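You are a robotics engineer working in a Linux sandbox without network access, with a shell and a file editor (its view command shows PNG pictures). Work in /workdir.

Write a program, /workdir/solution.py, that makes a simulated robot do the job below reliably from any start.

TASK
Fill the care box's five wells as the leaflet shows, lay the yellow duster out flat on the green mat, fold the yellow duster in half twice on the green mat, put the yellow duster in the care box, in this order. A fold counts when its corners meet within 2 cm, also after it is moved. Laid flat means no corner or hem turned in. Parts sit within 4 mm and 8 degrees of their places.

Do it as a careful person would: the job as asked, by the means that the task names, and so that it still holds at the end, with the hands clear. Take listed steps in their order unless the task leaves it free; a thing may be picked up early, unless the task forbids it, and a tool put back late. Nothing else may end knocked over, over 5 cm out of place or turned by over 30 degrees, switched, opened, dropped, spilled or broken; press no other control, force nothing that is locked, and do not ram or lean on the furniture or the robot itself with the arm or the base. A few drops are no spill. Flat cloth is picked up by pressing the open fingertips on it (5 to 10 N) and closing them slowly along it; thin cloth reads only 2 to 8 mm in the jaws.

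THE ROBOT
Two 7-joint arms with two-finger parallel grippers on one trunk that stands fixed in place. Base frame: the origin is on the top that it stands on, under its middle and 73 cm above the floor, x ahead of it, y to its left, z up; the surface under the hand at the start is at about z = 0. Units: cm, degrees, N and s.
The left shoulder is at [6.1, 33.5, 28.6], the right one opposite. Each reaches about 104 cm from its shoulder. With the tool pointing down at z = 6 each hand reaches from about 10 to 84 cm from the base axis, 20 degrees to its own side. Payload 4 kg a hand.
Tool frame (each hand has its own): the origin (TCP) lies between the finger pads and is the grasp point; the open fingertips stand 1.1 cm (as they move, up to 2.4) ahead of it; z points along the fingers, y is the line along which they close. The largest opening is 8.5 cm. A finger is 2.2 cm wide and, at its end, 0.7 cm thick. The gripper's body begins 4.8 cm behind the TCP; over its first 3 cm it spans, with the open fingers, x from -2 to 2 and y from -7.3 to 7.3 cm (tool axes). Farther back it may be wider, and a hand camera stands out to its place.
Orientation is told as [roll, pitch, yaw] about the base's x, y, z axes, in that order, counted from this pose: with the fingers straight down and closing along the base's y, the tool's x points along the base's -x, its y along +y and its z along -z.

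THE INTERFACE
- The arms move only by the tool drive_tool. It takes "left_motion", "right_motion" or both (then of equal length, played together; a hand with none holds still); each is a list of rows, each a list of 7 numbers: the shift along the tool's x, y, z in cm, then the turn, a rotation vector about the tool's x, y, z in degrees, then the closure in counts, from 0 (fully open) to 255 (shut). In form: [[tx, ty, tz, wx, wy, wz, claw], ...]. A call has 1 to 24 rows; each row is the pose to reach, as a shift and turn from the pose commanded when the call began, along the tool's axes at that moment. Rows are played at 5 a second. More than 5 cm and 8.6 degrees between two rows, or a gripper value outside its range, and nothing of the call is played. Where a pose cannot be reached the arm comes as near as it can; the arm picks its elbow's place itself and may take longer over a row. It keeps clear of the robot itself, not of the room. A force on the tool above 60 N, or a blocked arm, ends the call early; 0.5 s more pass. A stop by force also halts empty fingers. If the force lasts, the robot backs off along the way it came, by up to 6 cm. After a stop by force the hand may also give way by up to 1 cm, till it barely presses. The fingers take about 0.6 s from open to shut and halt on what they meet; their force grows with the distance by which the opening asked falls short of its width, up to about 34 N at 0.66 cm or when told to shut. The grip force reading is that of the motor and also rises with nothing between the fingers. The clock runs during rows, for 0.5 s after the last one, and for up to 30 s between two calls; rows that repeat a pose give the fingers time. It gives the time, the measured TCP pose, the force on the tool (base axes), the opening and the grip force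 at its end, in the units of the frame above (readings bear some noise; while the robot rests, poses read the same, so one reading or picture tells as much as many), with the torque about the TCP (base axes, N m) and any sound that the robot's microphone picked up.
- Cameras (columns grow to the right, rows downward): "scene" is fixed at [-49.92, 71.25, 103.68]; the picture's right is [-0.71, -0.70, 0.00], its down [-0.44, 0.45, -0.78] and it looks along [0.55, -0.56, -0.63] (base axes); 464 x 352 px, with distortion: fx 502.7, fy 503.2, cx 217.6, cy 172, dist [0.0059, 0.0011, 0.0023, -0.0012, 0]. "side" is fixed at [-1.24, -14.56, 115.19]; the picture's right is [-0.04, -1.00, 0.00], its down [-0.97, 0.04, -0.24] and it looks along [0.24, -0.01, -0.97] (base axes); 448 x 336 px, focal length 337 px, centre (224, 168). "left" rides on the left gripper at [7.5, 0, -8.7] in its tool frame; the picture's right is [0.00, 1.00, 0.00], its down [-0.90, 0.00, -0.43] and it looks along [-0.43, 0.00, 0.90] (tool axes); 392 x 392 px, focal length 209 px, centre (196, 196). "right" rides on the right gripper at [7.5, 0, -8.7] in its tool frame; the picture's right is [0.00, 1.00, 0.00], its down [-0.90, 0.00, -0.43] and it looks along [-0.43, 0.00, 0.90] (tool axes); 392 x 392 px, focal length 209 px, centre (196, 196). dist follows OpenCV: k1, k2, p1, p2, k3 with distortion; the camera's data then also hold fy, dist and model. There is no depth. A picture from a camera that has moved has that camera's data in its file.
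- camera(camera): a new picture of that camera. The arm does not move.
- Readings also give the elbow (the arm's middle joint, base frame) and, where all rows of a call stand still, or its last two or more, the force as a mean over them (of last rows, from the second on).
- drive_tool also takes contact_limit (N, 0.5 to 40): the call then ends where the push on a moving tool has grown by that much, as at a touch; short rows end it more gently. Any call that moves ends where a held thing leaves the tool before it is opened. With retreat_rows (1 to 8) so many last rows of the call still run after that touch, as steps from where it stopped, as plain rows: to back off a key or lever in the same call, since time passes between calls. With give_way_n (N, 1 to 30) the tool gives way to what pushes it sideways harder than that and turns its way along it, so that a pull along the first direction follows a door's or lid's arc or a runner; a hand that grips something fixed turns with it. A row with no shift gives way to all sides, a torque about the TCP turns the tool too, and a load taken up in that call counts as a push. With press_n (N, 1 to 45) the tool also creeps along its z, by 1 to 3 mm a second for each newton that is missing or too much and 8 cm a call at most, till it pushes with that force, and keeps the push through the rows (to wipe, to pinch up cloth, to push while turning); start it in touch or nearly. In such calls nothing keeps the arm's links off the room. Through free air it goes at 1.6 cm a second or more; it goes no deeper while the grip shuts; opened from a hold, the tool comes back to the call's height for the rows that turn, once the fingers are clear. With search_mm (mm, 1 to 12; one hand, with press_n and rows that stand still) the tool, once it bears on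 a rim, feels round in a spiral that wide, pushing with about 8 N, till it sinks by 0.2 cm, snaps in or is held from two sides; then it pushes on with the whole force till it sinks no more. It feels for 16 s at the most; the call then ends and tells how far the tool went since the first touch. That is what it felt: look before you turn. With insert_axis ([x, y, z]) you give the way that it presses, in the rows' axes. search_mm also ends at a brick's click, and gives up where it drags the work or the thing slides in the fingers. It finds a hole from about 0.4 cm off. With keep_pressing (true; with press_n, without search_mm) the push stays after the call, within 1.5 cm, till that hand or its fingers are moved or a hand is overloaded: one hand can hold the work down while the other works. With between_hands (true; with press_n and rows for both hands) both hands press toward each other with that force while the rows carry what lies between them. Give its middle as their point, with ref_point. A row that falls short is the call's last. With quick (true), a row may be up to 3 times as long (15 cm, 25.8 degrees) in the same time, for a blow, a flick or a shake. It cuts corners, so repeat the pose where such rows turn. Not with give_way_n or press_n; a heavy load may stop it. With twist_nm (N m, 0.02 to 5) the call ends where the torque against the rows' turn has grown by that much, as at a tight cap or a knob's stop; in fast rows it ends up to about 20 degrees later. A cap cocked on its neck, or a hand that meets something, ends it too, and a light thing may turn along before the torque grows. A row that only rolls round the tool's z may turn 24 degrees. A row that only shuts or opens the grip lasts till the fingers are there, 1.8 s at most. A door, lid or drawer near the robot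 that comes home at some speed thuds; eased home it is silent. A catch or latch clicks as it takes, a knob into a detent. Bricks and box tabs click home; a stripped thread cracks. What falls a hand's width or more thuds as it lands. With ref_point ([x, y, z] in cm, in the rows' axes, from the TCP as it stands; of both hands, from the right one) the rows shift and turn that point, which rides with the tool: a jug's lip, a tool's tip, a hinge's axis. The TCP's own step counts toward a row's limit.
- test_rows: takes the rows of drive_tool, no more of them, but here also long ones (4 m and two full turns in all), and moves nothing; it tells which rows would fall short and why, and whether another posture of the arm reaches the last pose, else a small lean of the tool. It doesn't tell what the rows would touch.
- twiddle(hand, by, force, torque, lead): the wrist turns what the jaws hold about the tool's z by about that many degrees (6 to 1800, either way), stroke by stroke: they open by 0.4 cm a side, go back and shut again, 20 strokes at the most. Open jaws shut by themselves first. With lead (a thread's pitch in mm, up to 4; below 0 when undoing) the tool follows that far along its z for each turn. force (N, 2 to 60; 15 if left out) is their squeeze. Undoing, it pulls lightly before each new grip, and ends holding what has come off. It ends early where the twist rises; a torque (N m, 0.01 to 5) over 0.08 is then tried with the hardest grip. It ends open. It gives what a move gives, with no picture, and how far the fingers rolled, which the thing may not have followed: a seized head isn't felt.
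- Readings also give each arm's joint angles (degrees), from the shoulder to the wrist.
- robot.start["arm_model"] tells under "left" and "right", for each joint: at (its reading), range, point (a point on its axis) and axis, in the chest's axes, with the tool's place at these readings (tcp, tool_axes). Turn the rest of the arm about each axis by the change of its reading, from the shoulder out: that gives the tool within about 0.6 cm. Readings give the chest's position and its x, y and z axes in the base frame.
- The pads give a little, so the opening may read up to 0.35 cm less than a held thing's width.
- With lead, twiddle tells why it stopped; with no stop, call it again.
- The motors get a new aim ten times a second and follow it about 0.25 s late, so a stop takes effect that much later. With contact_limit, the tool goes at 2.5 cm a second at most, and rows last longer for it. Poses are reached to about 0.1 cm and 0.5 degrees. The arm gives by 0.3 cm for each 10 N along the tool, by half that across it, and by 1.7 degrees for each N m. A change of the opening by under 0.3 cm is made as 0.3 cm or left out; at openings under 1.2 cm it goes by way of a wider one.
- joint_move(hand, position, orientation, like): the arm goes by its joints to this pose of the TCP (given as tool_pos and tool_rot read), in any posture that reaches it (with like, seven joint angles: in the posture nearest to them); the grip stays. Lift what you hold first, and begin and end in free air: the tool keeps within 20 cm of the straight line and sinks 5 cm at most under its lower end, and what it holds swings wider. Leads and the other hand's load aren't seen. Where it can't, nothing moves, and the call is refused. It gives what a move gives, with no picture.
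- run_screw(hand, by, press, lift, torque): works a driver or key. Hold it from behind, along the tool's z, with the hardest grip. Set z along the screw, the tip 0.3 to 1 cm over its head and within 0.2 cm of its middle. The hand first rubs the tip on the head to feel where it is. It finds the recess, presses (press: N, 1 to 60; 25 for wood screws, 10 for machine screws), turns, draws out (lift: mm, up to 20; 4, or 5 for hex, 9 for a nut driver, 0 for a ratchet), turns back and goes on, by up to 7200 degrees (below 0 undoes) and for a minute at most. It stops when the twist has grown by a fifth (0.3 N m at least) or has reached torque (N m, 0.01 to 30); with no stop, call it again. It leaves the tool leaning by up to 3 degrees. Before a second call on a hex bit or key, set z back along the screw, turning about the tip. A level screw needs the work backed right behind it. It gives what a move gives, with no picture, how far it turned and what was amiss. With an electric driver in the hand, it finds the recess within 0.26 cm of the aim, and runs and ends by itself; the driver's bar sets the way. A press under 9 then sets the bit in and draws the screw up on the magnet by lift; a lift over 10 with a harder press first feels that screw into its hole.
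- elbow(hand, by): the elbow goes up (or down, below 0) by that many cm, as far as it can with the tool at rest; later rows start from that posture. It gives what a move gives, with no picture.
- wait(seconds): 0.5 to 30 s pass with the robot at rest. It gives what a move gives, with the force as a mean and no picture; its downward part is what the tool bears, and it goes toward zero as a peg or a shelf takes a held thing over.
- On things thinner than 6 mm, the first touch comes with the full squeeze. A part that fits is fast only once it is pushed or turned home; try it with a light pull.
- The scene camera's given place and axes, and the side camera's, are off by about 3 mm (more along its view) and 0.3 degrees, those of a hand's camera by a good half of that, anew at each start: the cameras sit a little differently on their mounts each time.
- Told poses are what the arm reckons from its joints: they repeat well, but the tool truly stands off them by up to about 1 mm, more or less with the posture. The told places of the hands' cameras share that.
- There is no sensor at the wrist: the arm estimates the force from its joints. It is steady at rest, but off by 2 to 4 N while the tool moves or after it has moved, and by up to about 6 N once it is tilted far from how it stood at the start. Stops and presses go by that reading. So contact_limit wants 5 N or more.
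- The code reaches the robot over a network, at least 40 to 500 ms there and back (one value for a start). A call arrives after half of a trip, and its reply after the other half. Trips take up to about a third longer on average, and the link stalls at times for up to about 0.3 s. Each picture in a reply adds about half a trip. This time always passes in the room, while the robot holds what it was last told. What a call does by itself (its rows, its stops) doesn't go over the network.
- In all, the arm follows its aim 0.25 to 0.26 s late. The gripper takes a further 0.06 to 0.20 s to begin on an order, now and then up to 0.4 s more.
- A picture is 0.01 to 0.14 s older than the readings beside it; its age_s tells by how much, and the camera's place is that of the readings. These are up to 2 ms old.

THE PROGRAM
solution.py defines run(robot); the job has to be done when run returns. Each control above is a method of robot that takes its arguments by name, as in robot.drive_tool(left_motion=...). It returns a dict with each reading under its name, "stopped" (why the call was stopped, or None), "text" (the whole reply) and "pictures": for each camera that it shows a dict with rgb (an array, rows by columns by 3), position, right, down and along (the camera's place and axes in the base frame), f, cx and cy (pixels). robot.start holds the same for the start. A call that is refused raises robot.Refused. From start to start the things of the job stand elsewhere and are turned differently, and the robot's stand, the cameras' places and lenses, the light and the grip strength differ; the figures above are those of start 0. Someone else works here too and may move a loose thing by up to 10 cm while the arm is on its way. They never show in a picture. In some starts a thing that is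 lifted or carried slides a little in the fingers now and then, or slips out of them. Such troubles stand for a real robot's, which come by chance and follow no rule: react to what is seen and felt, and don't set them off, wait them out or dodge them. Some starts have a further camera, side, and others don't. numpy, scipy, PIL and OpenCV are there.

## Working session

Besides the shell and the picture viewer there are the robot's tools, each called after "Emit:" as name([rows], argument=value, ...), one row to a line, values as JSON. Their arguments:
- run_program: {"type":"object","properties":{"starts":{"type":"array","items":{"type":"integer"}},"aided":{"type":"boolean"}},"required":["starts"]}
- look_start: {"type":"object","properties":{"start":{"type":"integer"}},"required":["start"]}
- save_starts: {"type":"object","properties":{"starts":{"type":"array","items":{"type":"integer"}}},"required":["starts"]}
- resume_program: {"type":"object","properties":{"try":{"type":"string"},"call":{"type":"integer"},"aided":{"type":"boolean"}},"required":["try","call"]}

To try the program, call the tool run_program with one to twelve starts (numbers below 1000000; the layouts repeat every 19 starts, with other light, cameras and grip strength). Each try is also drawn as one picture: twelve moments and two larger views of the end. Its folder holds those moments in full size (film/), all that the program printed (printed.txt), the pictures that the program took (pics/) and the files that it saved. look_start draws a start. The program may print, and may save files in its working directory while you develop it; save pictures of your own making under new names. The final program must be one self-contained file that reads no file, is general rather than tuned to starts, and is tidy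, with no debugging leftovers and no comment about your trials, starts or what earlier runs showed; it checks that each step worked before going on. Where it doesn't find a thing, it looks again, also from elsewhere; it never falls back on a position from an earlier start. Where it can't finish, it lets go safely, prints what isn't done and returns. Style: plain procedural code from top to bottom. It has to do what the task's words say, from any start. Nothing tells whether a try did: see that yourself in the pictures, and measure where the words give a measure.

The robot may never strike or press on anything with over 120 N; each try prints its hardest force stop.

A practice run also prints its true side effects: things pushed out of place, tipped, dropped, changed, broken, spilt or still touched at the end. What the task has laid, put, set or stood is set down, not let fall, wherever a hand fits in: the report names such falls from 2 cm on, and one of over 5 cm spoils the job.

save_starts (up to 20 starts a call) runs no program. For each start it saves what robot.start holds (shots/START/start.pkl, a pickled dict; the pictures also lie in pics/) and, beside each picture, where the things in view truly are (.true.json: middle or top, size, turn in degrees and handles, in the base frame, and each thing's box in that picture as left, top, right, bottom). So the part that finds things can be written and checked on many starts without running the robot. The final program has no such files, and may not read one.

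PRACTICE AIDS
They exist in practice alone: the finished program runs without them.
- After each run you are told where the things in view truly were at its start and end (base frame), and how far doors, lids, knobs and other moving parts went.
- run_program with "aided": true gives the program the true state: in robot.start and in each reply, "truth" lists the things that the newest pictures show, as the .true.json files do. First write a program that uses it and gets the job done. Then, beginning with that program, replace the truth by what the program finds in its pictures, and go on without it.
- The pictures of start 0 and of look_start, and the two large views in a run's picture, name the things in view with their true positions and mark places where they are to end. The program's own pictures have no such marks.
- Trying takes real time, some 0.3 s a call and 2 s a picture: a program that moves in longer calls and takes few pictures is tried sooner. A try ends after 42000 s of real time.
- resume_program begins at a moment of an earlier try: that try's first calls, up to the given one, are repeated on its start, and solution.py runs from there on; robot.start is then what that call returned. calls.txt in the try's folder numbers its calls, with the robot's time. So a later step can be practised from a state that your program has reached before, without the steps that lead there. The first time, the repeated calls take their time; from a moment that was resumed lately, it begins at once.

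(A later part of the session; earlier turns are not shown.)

```bash
cd /workdir; ls; ls runs | tail -30; wc -l s/*.py solution.py
```

```text
__pycache__
bak
dev
mk.sh
mk12.sh
mk14.sh
mk15.sh
mk4.sh
mk6.sh
pics
runs
s
s_old
shots
solution.py
start0
v
067_start129
067_start130
067_start131
067_start132
067_start133
067_start134
068_start135
068_start136
068_start137
068_start138
068_start139
068_start140
068_start141
068_start142
068_start143
068_start144
068_start145
068_start146
069_start147
069_start148
069_start149
069_start150
069_start151
069_start152
069_start153
069_start154
069_start155
069_start156
069_start157
069_start158
   635 s/cloth.py
    45 s/debug.py
   179 s/fold.py
    28 s/main.py
   178 s/models.py
   313 s/motion.py
   507 s/parts.py
   109 s/places.py
    98 s/vision.py
    88 s/x1.py
    54 s/x10.py
   120 s/x11.py
   119 s/x12.py
    29 s/x13.py
   184 s/x14.py
    10 s/x15.py
     7 s/x2.py
    14 s/x3.py
    71 s/x4.py
    56 s/x5.py
    41 s/x6.py
    12 s/x7.py
    30 s/x8.py
    19 s/x9.py
     6 s/xe.py
    21 s/xo.py
  1957 solution.py
  4930 total
```

```bash
cd /workdir; cat s/parts.py
```

```text
# ---------------------------------------------------------------- planning a part's move

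def body(name, middle, axes):
    return middle + SKINS[name, 0.8][0] @ axes.T


def obstacles(but=None):
    """Points on what a hand must keep off: the robot's feet and mast, the box, the leaflet and the other parts."""
    points = [ring(ORIGIN, 4.8, z) for z in (2, 5)] + [frame([-2.5, 0], 0, 17.5, 5, z) for z in (8, 11)]
    points += [ring([-0.3 * z, 0], 2.5, 10 + z, 8) for z in range(0, 50, 3)]
    points += [ring(s, 6.0, z, 24) for s in SHOULDER.values() for z in range(2, 36, 2)]
    centre, yaw = S['box']
    points += [frame(centre, yaw, BOX_LENGTH - d, BOX_WIDTH - d, BOX_RIM, 0.5) for d in (0, 2 * BOX_WALL)]
    points += [frame(centre + WELL_ROW * way(yaw), yaw, INSERT_WIDTH, BOX_WIDTH - 2, WELL_TOP)]
    points += [body(name, pose[:3], part_axes(pose)[0])[::2] for name, pose in S['parts'].items() if name != but]
    return np.vstack(points + [leaflet()])


def leaflet():
    return in_box([[15 + 0.35 * z, y, z] for y in range(-26, 17, 3) for z in range(3, 28, 3)])


def in_box(points):
    centre, yaw = S['box']
    return centre + np.asarray(points, float) @ turn(UP, yaw).T


def well_mouth(index):
    return in_box([WELL_ROW, (*WELLS, SLOT)[index][0], WELL_TOP])


def clearance(p, R, gap, points):
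    """Least distance from the points and the table to the fingers, the gripper, its camera and the wrist."""
    q = (points[np.linalg.norm(points - p + 12 * R[:, 2], axis=1) < 24] - p) @ R
    q[:, 1] = np.abs(q[:, 1])
    tip = np.interp(gap, [4, 8.5], [TIP, 1.1])
    boxes = np.array([[-1.1, gap / 2, tip - 3.8, 1.1, gap / 2 + 0.75, tip],
                      [-1.4, gap / 2, -4.8, 1.4, gap / 2 + 2.6, tip - 3.4],
                      [-2, 0, -9, 2, 7.3, -4.8], [-4.2, 0, -WRIST, 4.2, 4.6, -7.8], [0, 0, -14, 10.5, 3, -7.2]])
    outside = np.maximum(boxes[:, None, :3] - q, q - boxes[:, None, 3:])
    apart = np.linalg.norm(np.maximum(outside, 0), axis=2) + np.minimum(outside.max(axis=2), 0)
    above_table = p[2] + np.minimum(boxes[2:, :3] * R[2], boxes[2:, 3:] * R[2]).sum(axis=1).min() - 0.6
    return float(np.min(apart - [[0], [0.2], [0.5], [1], [1]], initial=min(5, above_table)))


def hand_cost(hand, p, R, gap, points, need):
    """What speaks against going straight down to a pose; infinite if the hand cannot."""
    reach = min(slack(hand, p + z * UP, R) for z in (0, 12))
    room = min(clearance(p + z * UP, R, gap, points) for z in (0, 3, 9)) if reach >= 0 else -1
    if room < need:
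        return np.inf
    wrist = p - WRIST * R[:, 2]
    crossing = max(0, 32 - dist(wrist, SHOULDER[other(hand)]))
    return 4 * max(0, 3 - reach) + 15 * max(0, need + 1 - room) + 0.04 * abs(posture(hand, p, R)[0][6]) + 2 * crossing


def stands(name, pose):
    up = part_axes(pose)[0, 2, 2]
    return (abs(up) if name == 'cork' else up) > 0.97


def grips(name, pose, tilt):
    """Tool poses that grip a part as it stands or lies, each with the width that the jaws span."""
    size, A = PARTS[name]['size'], part_axes(pose)[0]
    on_end = abs(A[2, 2]) > 0.97
    if name == 'cork':
        lines = [(heading(A[:, k]) + s, size[k]) for k in (0, 1) for s in (90, -90) if abs(A[2, k]) < 0.5]
    else:
        lines = [(pose[3] + a, size[0]) for a in range(0, 360, 15 if on_end else 180)]
    if abs(A[2, 2]) < 0.2 and size[2] < 7.5:
        lines += [(pose[3] + a, size[2]) for a in (90, -90)]
    below = 1.15 * np.cos(np.radians(tilt)) + 1.1 * abs(np.sin(np.radians(tilt)))
    found = []
    for yaw, width in lines:
        if on_end:
            pad = pose[:3] + (PARTS[name]['bare'] + below - size[2] / 2) * UP
        else:
            pad = pose[:3] + 0.5 * A[:, 2] * (name != 'cork' and abs(way(yaw) @ A[:, 2]) > 0.1)
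            pad[2] = max(pad[2] - 0.2, floor_under(pad[None])[0] + 0.35 + below)
        found.append((pad - (TIP - 1.15) * downward(yaw, tilt)[:, 2], downward(yaw, tilt), width))
    return found


def staging_spot():
    return at(S['mat'][0], MAT_TOP) - turn(UP, S['mat'][1]) @ [6, 11, 0]


def raising_costs(name, points):
    """For a part that lies on the mat with its top toward each heading: what speaks against gripping it to stand it up."""
    p = staging_spot() + 2.8 * UP
    costs = np.array([min(hand_cost(hand, p, downward(a + 180, 50), 6, points, 0.3) for hand in HANDS)
                      for a in range(0, 360, 15)])
    costs = np.minimum(costs, np.roll(costs, 12)) if name == 'cork' else costs
    return np.maximum(costs, np.maximum(np.roll(costs, 1), np.roll(costs, -1)) / 2)


def best_put(hand, name, hold, goal, points, raising=None):
    """The cheapest (cost, pose) in which a hand sets a held part down: in a well, or standing or lying on the mat."""
    offset, relative, width = hold
    upright = np.degrees(np.arctan2(relative[0, 2], -relative[2, 2]))
    upright = wrap(2 * upright) / 2 if name == 'cork' else upright
    if abs(relative[1, 2]) > 0.5:
        tilts = (0,) if goal == 'lie' else ()
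    else:
        tilts = (wrap(upright + 90), wrap(upright - 90)) if goal == 'lie' else (upright,)
    foot = at(well_mouth(goal), BOX_WALL) if isinstance(goal, int) else staging_spot()
    best = (np.inf, None)
    for tilt in (t for t in tilts if abs(t) < 61):
        for yaw in range(0, 360, 15):
            R = downward(S['box'][1] + yaw, tilt)
            A = R @ relative
            askance = abs(A[:, 0] @ way(S['box'][1] + 90)) * (name == 'cork')
            if isinstance(goal, int) and askance > 0.1:
                continue
            cost = 0.5 * abs(tilt) + 0.3 * max(0, -tilt)
            cost += raising[round(heading(A[:, 2]) / 15) % 24] if goal == 'lie' else 6 * askance
            p = foot + half_height(name, A[None])[0] * UP - R @ offset
            if cost < best[0]:
                best = min(best, (cost + hand_cost(hand, p, R, width + 0.9, points, 0.1), (p, R)), key=lambda b: b[0])
    return best


def plan_moves(name, index, spare, need):
    """Ways to bring a part into its well, or a step nearer to that by way of the mat; the best first."""
    pose, points = S['parts'][name], obstacles(name)
    A, upright = part_axes(pose)[0], stands(name, pose)
    goals = {index: 0, 'stand': 30} if upright else {'stand': 0, 'lie': 60}
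    raising = None if upright else raising_costs(name, points)
    plans = []
    for tilt in (0, 10, -10, 20, -20, 30, -30, 40, -40, 50, -50, 60):
        if upright and len(plans) > 5 and 0.7 * abs(tilt) > sorted(plan['cost'] for plan in plans)[2]:
            break
        for hand in HANDS:
            takes = [(hand_cost(hand, p, R, min(width + spare, 8.5), points, need), p, R, width)
                     for p, R, width in grips(name, pose, tilt)]
            for cost, p, R, width in sorted(takes, key=lambda take: take[0])[:2 if len(takes) > 6 else 6]:
                hold = ((pose[:3] - p) @ R, R.T @ A, width)
                for goal, detour in goals.items() if cost < np.inf else ():
                    more, put = best_put(hand, name, hold, goal, points, raising)
                    if more < np.inf:
                        plans.append(dict(cost=cost + more + detour + 0.2 * abs(tilt), hand=hand, tilt=tilt, goal=goal,
                                          take=(p, R), put=put, hold=hold, gap=min(width + spare, 8.5)))
                    if more < 20 and cost < 20:
                        break
    return sorted(plans, key=lambda plan: plan['cost'])


def carry_way(name, plan, lead):
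    """Waypoints for the loaded hand, as low as is clear of everything; lead is the arm's way to the part."""
    hand, (offset, relative, width) = plan['hand'], plan['hold']
    points = obstacles(name)
    tree, load = spatial.cKDTree(points), body(name, offset, relative)[::3]
    choices = sorted(((rise, bow) for rise in np.arange(2.5, 15, 1.25) for bow in (0, 6, -6, 12, -12, 20, -20)),
                     key=lambda c: c[0] + 0.2 * abs(c[1]))
    refusals = 0
    for rise, bow in choices:
        z = max(plan['take'][0][2], plan['put'][0][2]) + rise
        ends = raised(plan['take'], z), raised(plan['put'], z)
        for p, R in route(hand, *ends, bow, 24)[::-1]:
            carried = p + load @ R.T
            if (carried[:, 2].min() < 1.5 or tree.query(carried, distance_upper_bound=1.3)[0].min() < 1.3
                    or slack(hand, p, R) < -1 or clearance(p, R, width, points) < 0.8):
                break
        else:
            path = [ends[0]] + route(hand, *ends, bow)
            if reachable({hand: lead + path + [plan['put']]}):
                return path
            refusals += 1
            if refusals == 4:
                break
    return None


def hover(hand, pose):
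    """Goes by the joints to a place well above a pose. Returns whether the arm did."""
    return any(repose(hand, raised(pose, z)) for z in (26, 22, 18))


def choose_move(name, index):
    """The best plan for a part that the arm can follow, with the other hand parked. Where it has no way, it goes by its joints."""
    for by_joints, spare, need in ((False, 2.2, 0.3), (True, 2.2, 0.3), (False, 1.0, -0.4), (True, 1.0, -0.4)):
        failures = {hand: 0 for hand in HANDS}
        for plan in plan_moves(name, index, spare, need):
            hand = plan['hand']
            if failures[hand] < 4:
                park(other(hand))
                if by_joints:
                    move({hand: [raised(S['aim'][hand], 26)]})
                    lead = hover(hand, plan['take']) and reachable({hand: [plan['take']]}) and [plan['take']]
                else:
                    lead = free_way(hand, plan['take'])
                plan['way'] = lead and carry_way(name, plan, lead)
                log('PLAN', name, hand, plan['goal'], 'cost %.0f tilt %d w %.1f' % (plan['cost'], plan['tilt'], plan['hold'][2]), plan['take'][0], round(lean_and_yaw(plan['take'][1])[1]), round(lean_and_yaw(plan['put'][1])[1]), by_joints, bool(lead), plan['way'] and plan['way'][4][0])  #D
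                if plan['way'] or lead and by_joints:
                    return plan
                failures[hand] += 1
    return None


# ---------------------------------------------------------------- looking round

def view(hand, eye, yaw=0):
    """A picture from a hand's camera at about eye, or None if the arm does not get there."""
    pose = eye_pose(hand, eye, yaw)
    if pose is None:
        return None
    if dist(S['aim'][other(hand)][0], pose[0]) < 36:
        park(other(hand))
    return picture(hand, 'view') if travel(hand, pose) else None


def views_of(place, height):
    """Pictures of a place from several sides, one at a time."""
    for side, yaw in ((0, 0), (12, 30), (-12, -30), (0, -70), (0, 70)):
        eye = np.array([max(place[0] + 8, 24), place[1] + side, height])
        for hand in sorted(HANDS, key=lambda h: abs(dist(eye, SHOULDER[h]) - 45)):
            pic = view(hand, eye, yaw)
            if pic:
                yield pic
                break


def search_part(name, place):
    """Looks for a part round a place, then all over the table, and notes where it and the loose ones near it are."""
    box = S['box'][0]
    places = (place, 32), (box - [22, 0, 0], 44), (box - [22, -30, 0], 44), (box - [8, 24, 0], 44)
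    for share, (centre, height) in product((0.2, 0.03), places):
        pics = []
        for pic in views_of(centre, height):
            pics.append(pic)
            pose = find_part(name, pics, share=share) if len(pics) > 1 else None
            if pose is not None:
                S['parts'][name] = pose
                told(name)  #D
                for near in set(S['parts']) - S['seated'] - {name}:
                    pose = find_part(near, pics, S['parts'][near], 9, 0.45)
                    S['parts'][near] = S['parts'][near] if pose is None else pose
                return
            if len(pics) == 3:
                break
    raise Failed(f'the {name} is nowhere to be seen')


def first_look():
    """Finds the mat and the box. Returns the pictures."""
    pics = []
    for x, shift in ((36, 0), (30, 14), (42, -14)):
        move({h: [(np.array([x, measured(h)[0][1] + shift, 40.0]), S['aim'][h][1])] for h in HANDS}, hold=1)
        pics += [picture(hand, 'first') for hand in HANDS]
        S['mat'], S['box'] = find_mat(pics), find_box(pics)
        if S['mat'] and S['box']:
            return pics
    raise Failed('the mat or the box is nowhere to be seen')


def read_leaflet():
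    """The well for each part, in the order of work. The sizes tell all but the two pots, whose order the leaflet shows."""
    for eye in ([0, -18, 30], [-2, -10, 30], [2, -20, 27]):
        R = downward(S['box'][1] + 180, -15)
        move({'right': [(in_box(eye) - R @ EYE, R)]}, hold=1)
        pic = picture('right', 'leaflet')
        sheet = cover(pic, in_box([[15 + 0.35 * z, y, z] for y in (-25, 0) for z in (1, 25)])) & (pic['open'] > 0)
        tone = pic['tone']
        paper = np.median(tone[sheet & (tone[..., 1] >= np.percentile(tone[sheet][:, 1], 70))], axis=0)
        red, blue = ((tone - paper) @ np.float32(tint) for tint in ([1, -1, 0], [0, -1, 1]))
        spots = [blur(sheet * shade, 3) for shade in (-red - np.abs(blue), np.minimum(blue, -2 * red))]
        (_, green, _, at_green), (_, slate, _, at_blue) = (cv2.minMaxLoc(spot) for spot in spots)
        apart = np.subtract(at_green, at_blue)
        log('leaflet', green, slate, at_green, at_blue)  #D
        if min(green, slate) > 0.04 and 2 * abs(apart[1]) < abs(apart[0]) < 60:
            pots = ('green pot', 'blue pot')[::1 if apart[0] * (pic['right'] @ way(S['box'][1] + 90)) > 0 else -1]
            return {'jar': 1, 'bottle': 0, pots[0]: 2, pots[1]: 3, 'cork': 4}
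    raise Failed('the leaflet cannot be read')


def survey(pics):
    """Brings both arms to their working posture and finds the parts."""
    move({'right': [(at(S['aim']['right'][0] - [10, 0, 0], 38), downward(180))]})
    for hand, y in (('right', -25), ('left', 15)):
        pose = eye_pose(hand, np.array([31, y, 46]), 0)
        if not repose(hand, pose):
            park(other(hand))
            repose(hand, pose)
        pics.append(picture(hand, 'survey'))
    poses = {name: find_part(name, pics) for name in PARTS}
    S['parts'] = {name: pose for name, pose in poses.items() if pose is not None}
    for name in S['parts']: told(name)  #D
    for name in set(PARTS) - set(S['parts']):
        search_part(name, in_box([-22, -8, 0]))


# ---------------------------------------------------------------- filling the wells

def take_part(name, plan):
    """Checks from close by that the part is where planned, and grips it. Returns whether the hand holds it."""
    hand, (p, R), width = plan['hand'], plan['take'], plan['hold'][2]
    was = S['parts'][name]
    above = raised(plan['take'], was[2] + half_height(name, part_axes(was))[0] + 5)
    travel(hand, above)
    stay([hand], [0])
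    pic = picture(hand, 'over_' + name[:3])
    pose = find_part(name, [pic], was, 13, 0.4)
    if pose is None or abs(wrap(pose[4] - was[4])) > 35:
        log('NOT THERE', name, was, pose)  #D
        search_part(name, was)
        pose = S['parts'][name]
        if dist(pose, was) > 0.9 or abs(wrap(pose[4] - was[4])) > 35:
            return False
        park(other(hand))
        travel(hand, above)
    elif was[4] % 90:
        pose = climb(lambda guesses: rate(name, [pic], guesses)[0], was, [0.4, 0.4, 0, 5, 0, 0], 3)[0]
    S['parts'][name] = pose
    told(name)  #D
    p, R, spanned = min(grips(name, pose, plan['tilt']), key=lambda grip: np.linalg.norm(grip[1] - R))
    if dist(pose, was) > 0.9 or spanned != width or np.linalg.norm(R - plan['take'][1]) > 0.35:
        log('MOVED', name, was, pose)  #D
        return False
    plan['take'], plan['hold'] = (p, R), ((pose[:3] - p) @ R, R.T @ part_axes(pose)[0], width)
    settle(hand, (at(p, S['aim'][hand][0][2]), R, claw(plan['gap'])))
    if move({hand: [(p, R)]}, step=0.5, contact_limit=10):
        stay([hand], [claw(width + 0.8), SHUT, SHUT])
        show(hand, 'gripped')  #D
        if abs(reading(hand, 'finger_gap') - width) < 0.5:
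            return True
    let_go(hand, plan['gap'])
    search_part(name, pose)
    return False


def let_go(hand, gap):
    stay([hand], [claw(gap)] * 6, [0, 0, 1.5, 4, 7, 10])


def holds_part(hand, width):
    return reading(hand, 'finger_gap') > width - 0.7


def set_down(hand, pose, width):
    p, R = pose
    move({hand: [(p + 1.5 * UP, R)]}, step=2.5, hold=1)
    move({hand: [(p - 0.8 * UP, R)]}, step=0.25, contact_limit=6)
    show(hand, 'staged')  #D
    let_go(hand, width + 1.6)


def set_on_mat(name, plan):
    (p, R), (offset, relative, width) = plan['put'], plan['hold']
    set_down(plan['hand'], plan['put'], width)
    A = R @ relative
    tilt = 90 * round(np.degrees(np.arccos(np.clip(A[2, 2], -1, 1))) / 90)
    if tilt == 90:
        angles = [heading(A[:, 2]), 90, 90 * (name == 'cork' and abs(A[2, 1]) > 0.7)]
    else:
        angles = [heading(A[:, 0]) * (name == 'cork'), 0, 0]
    S['parts'][name] = resting(name, np.array([[*(p + R @ offset), *angles]]))[0]


def refit_box(pic, hidden=False):
    """Notes the box's place from a close picture. Returns its pose (x, y, yaw, rise), or None if it is not there."""
    for name in S['seated']:
        pose = S['parts'][name]
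        hidden = hidden | cover(pic, body(name, pose[:3], 1.1 * part_axes(pose)[0]))
    box, contrast = fit_box(pic, [*S['box'][0][:2], S['box'][1]], 0.5, hidden)
    log('box', box, 'contrast %.2f' % contrast, (true('care box') or {}).get('centre'))  #D
    if contrast < 0.35:
        return None
    S['box'] = at(box, 0), float(box[2])
    return box


def seat(name, index):
    return np.array([*at(well_mouth(index), BOX_WALL + PARTS[name]['size'][2] / 2), S['box'][1], 0, 0])


def stands_in_well(name, index, pic):
    """Whether a picture shows a part upright down in its well, rather than on the rim or elsewhere."""
    gain, seen = rate(name, [pic], seat(name, index) + np.outer([0, WELL_TOP - BOX_WALL], np.eye(6)[2]))
    log('seat', name, gain, seen)  #D
    return gain[0] > max(2 + 0.2 * seen[0], 0.9 * gain[1])


def aim_at_well(name, plan):
    """The pose that sets the held part's foot in its well's mouth, from one picture of both; None if the box has gone."""
    hand, (offset, relative, width) = plan['hand'], plan['hold']
    p, R = measured(hand)
    pic = picture(hand, 'held_' + name[:3])
    box = refit_box(pic, cover(pic, p + body(name, offset, 1.15 * relative) @ R.T))
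    if box is None:
        return None
    middle, A = fit_held(name, pic, p + R @ offset + box[3] * UP, R @ relative, R)
    axis = A[:, 2] * np.sign(A[2, 2])
    foot = (middle - axis * PARTS[name]['size'][2] / 2 - p) @ R
    log('held', S['guess'])  #D
    if axis[2] < np.cos(np.radians(2.5)):
        R = turn(np.cross(axis, UP), np.degrees(np.arccos(axis[2]))) @ R
    if name == 'cork':
        R = turn(UP, wrap(2 * (box[2] - heading(A[:, 0]))) / 2) @ R
    return well_mouth(plan['goal']) + box[3] * UP - R @ foot, R


def insert(name, plan):
    """Lowers a held part into its well, feeling round for the mouth if it meets the rim. Returns whether it is in."""
    hand, (p, R), width = plan['hand'], plan['put'], plan['hold'][2]
    depth = WELL_TOP - BOX_WALL
    probes = 0.15 * np.array([i * way(0) + j * way(60) for i in range(-4, 5) for j in range(-2, 3)])
    probes = probes[np.argsort(np.linalg.norm(probes * [1, 1.6, 0], axis=1))]
    for height, tries in ((4, 9), (2.5, 9), (5, 23)):
        settle(hand, (p + (depth + height) * UP, R))
        target = holds_part(hand, width) and aim_at_well(name, plan)
        if not target:
            return False
        mouth, R = target
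        p = mouth - depth * UP
        for probe in probes[:tries] @ turn(UP, lean_and_yaw(R)[1]).T:
            settle(hand, (mouth + probe + 0.8 * UP, R), step=1.5)
            t = true(NAMES[name]); log('probe', probe, t and np.array(t['centre']) - true('care box')['centre'] - [WELL_ROW, (*WELLS, SLOT)[plan['goal']][0], 0])  #D
            move({hand: [(p + probe - 0.5 * UP, R)]}, step=0.25, contact_limit=6)
            sunk = mouth[2] - measured(hand)[0][2]
            log('sunk %.2f' % sunk, reading(hand, 'wrist_force'))  #D
            if not holds_part(hand, width):
                return False
            if sunk > 1.2:
                return True
            stay([hand], [SHUT], [0.6])
    return False


def move_part(name, index):
    """One grip's worth of bringing a part to its well."""
    plan = choose_move(name, index)
    if plan is None:
        search_part(name, S['parts'][name])
        plan = choose_move(name, index)
    if plan is None:
        raise Failed(f'no hand can take the {name} where it is')
    hand, width = plan['hand'], plan['hold'][2]
    if not take_part(name, plan):
        return
    if plan['way']:
        move({hand: [raised(S['aim'][hand], plan['way'][0][0][2])] + plan['way'][1:]}, step=2.5)
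    else:
        move({hand: [raised(S['aim'][hand], 26)]}, step=2.5)
        if not hover(hand, plan['put']):
            return set_down(hand, plan['take'], width)
    if holds_part(hand, width) and plan['goal'] == index and insert(name, plan):
        let_go(hand, width + 0.9)
        S['parts'][name] = seat(name, index)
        if stands_in_well(name, index, picture(hand, 'seat_' + name[:3])) or not unseated({name: index}):
            S['seated'].add(name)
        else:
            search_part(name, S['parts'][name])
    elif not holds_part(hand, width):
        log('LOST', name)  #D
        place = measured(hand)[0]
        let_go(hand, 8.5)
        search_part(name, place)
    elif plan['goal'] == index:
        put_back(name, plan)
    else:
        set_on_mat(name, plan)


def put_back(name, plan):
    """Stands a part that would not go in on the mat, and finds the box anew."""
    hand = plan['hand']
    plan['take'], plan['put'] = S['aim'][hand], best_put(hand, name, plan['hold'], 'stand', obstacles(name))[1]
    move({hand: [raised(plan['take'], 20)] + route(hand, raised(plan['take'], 20), raised(plan['put'], 20))}, step=2.5)
    set_on_mat(name, plan)
    for pic in views_of(S['box'][0] - [8, 0, 0], 44):
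        box = find_box([pic])
        if box:
            S['box'] = box
            return
    raise Failed('the box is nowhere to be seen')


def unseated(wells):
    """The parts that no picture shows standing in their wells."""
    doubtful = set(wells)
    for count, pic in enumerate(views_of(in_box([WELL_ROW + 4, 0, 0]), 32)):
        refit_box(pic)
        doubtful = {name for name in doubtful if not stands_in_well(name, wells[name], pic)}
        if not doubtful or count == 2:
            break
    return doubtful


def fill_wells():
    pics = first_look()
    wells = read_leaflet()
    survey(pics)
    for _ in range(2):
        for name, index in wells.items():
            for _ in range(12):
                if name not in S['seated']:
                    move_part(name, index)
            if name not in S['seated']:
                raise Failed(f'the {name} does not go into its well')
        S['seated'] -= unseated(wells)
        if len(S['seated']) == len(wells):
            return
        for name in set(wells) - S['seated']:
            search_part(name, S['parts'][name])
    raise Failed('a part does not stay in its well')
```

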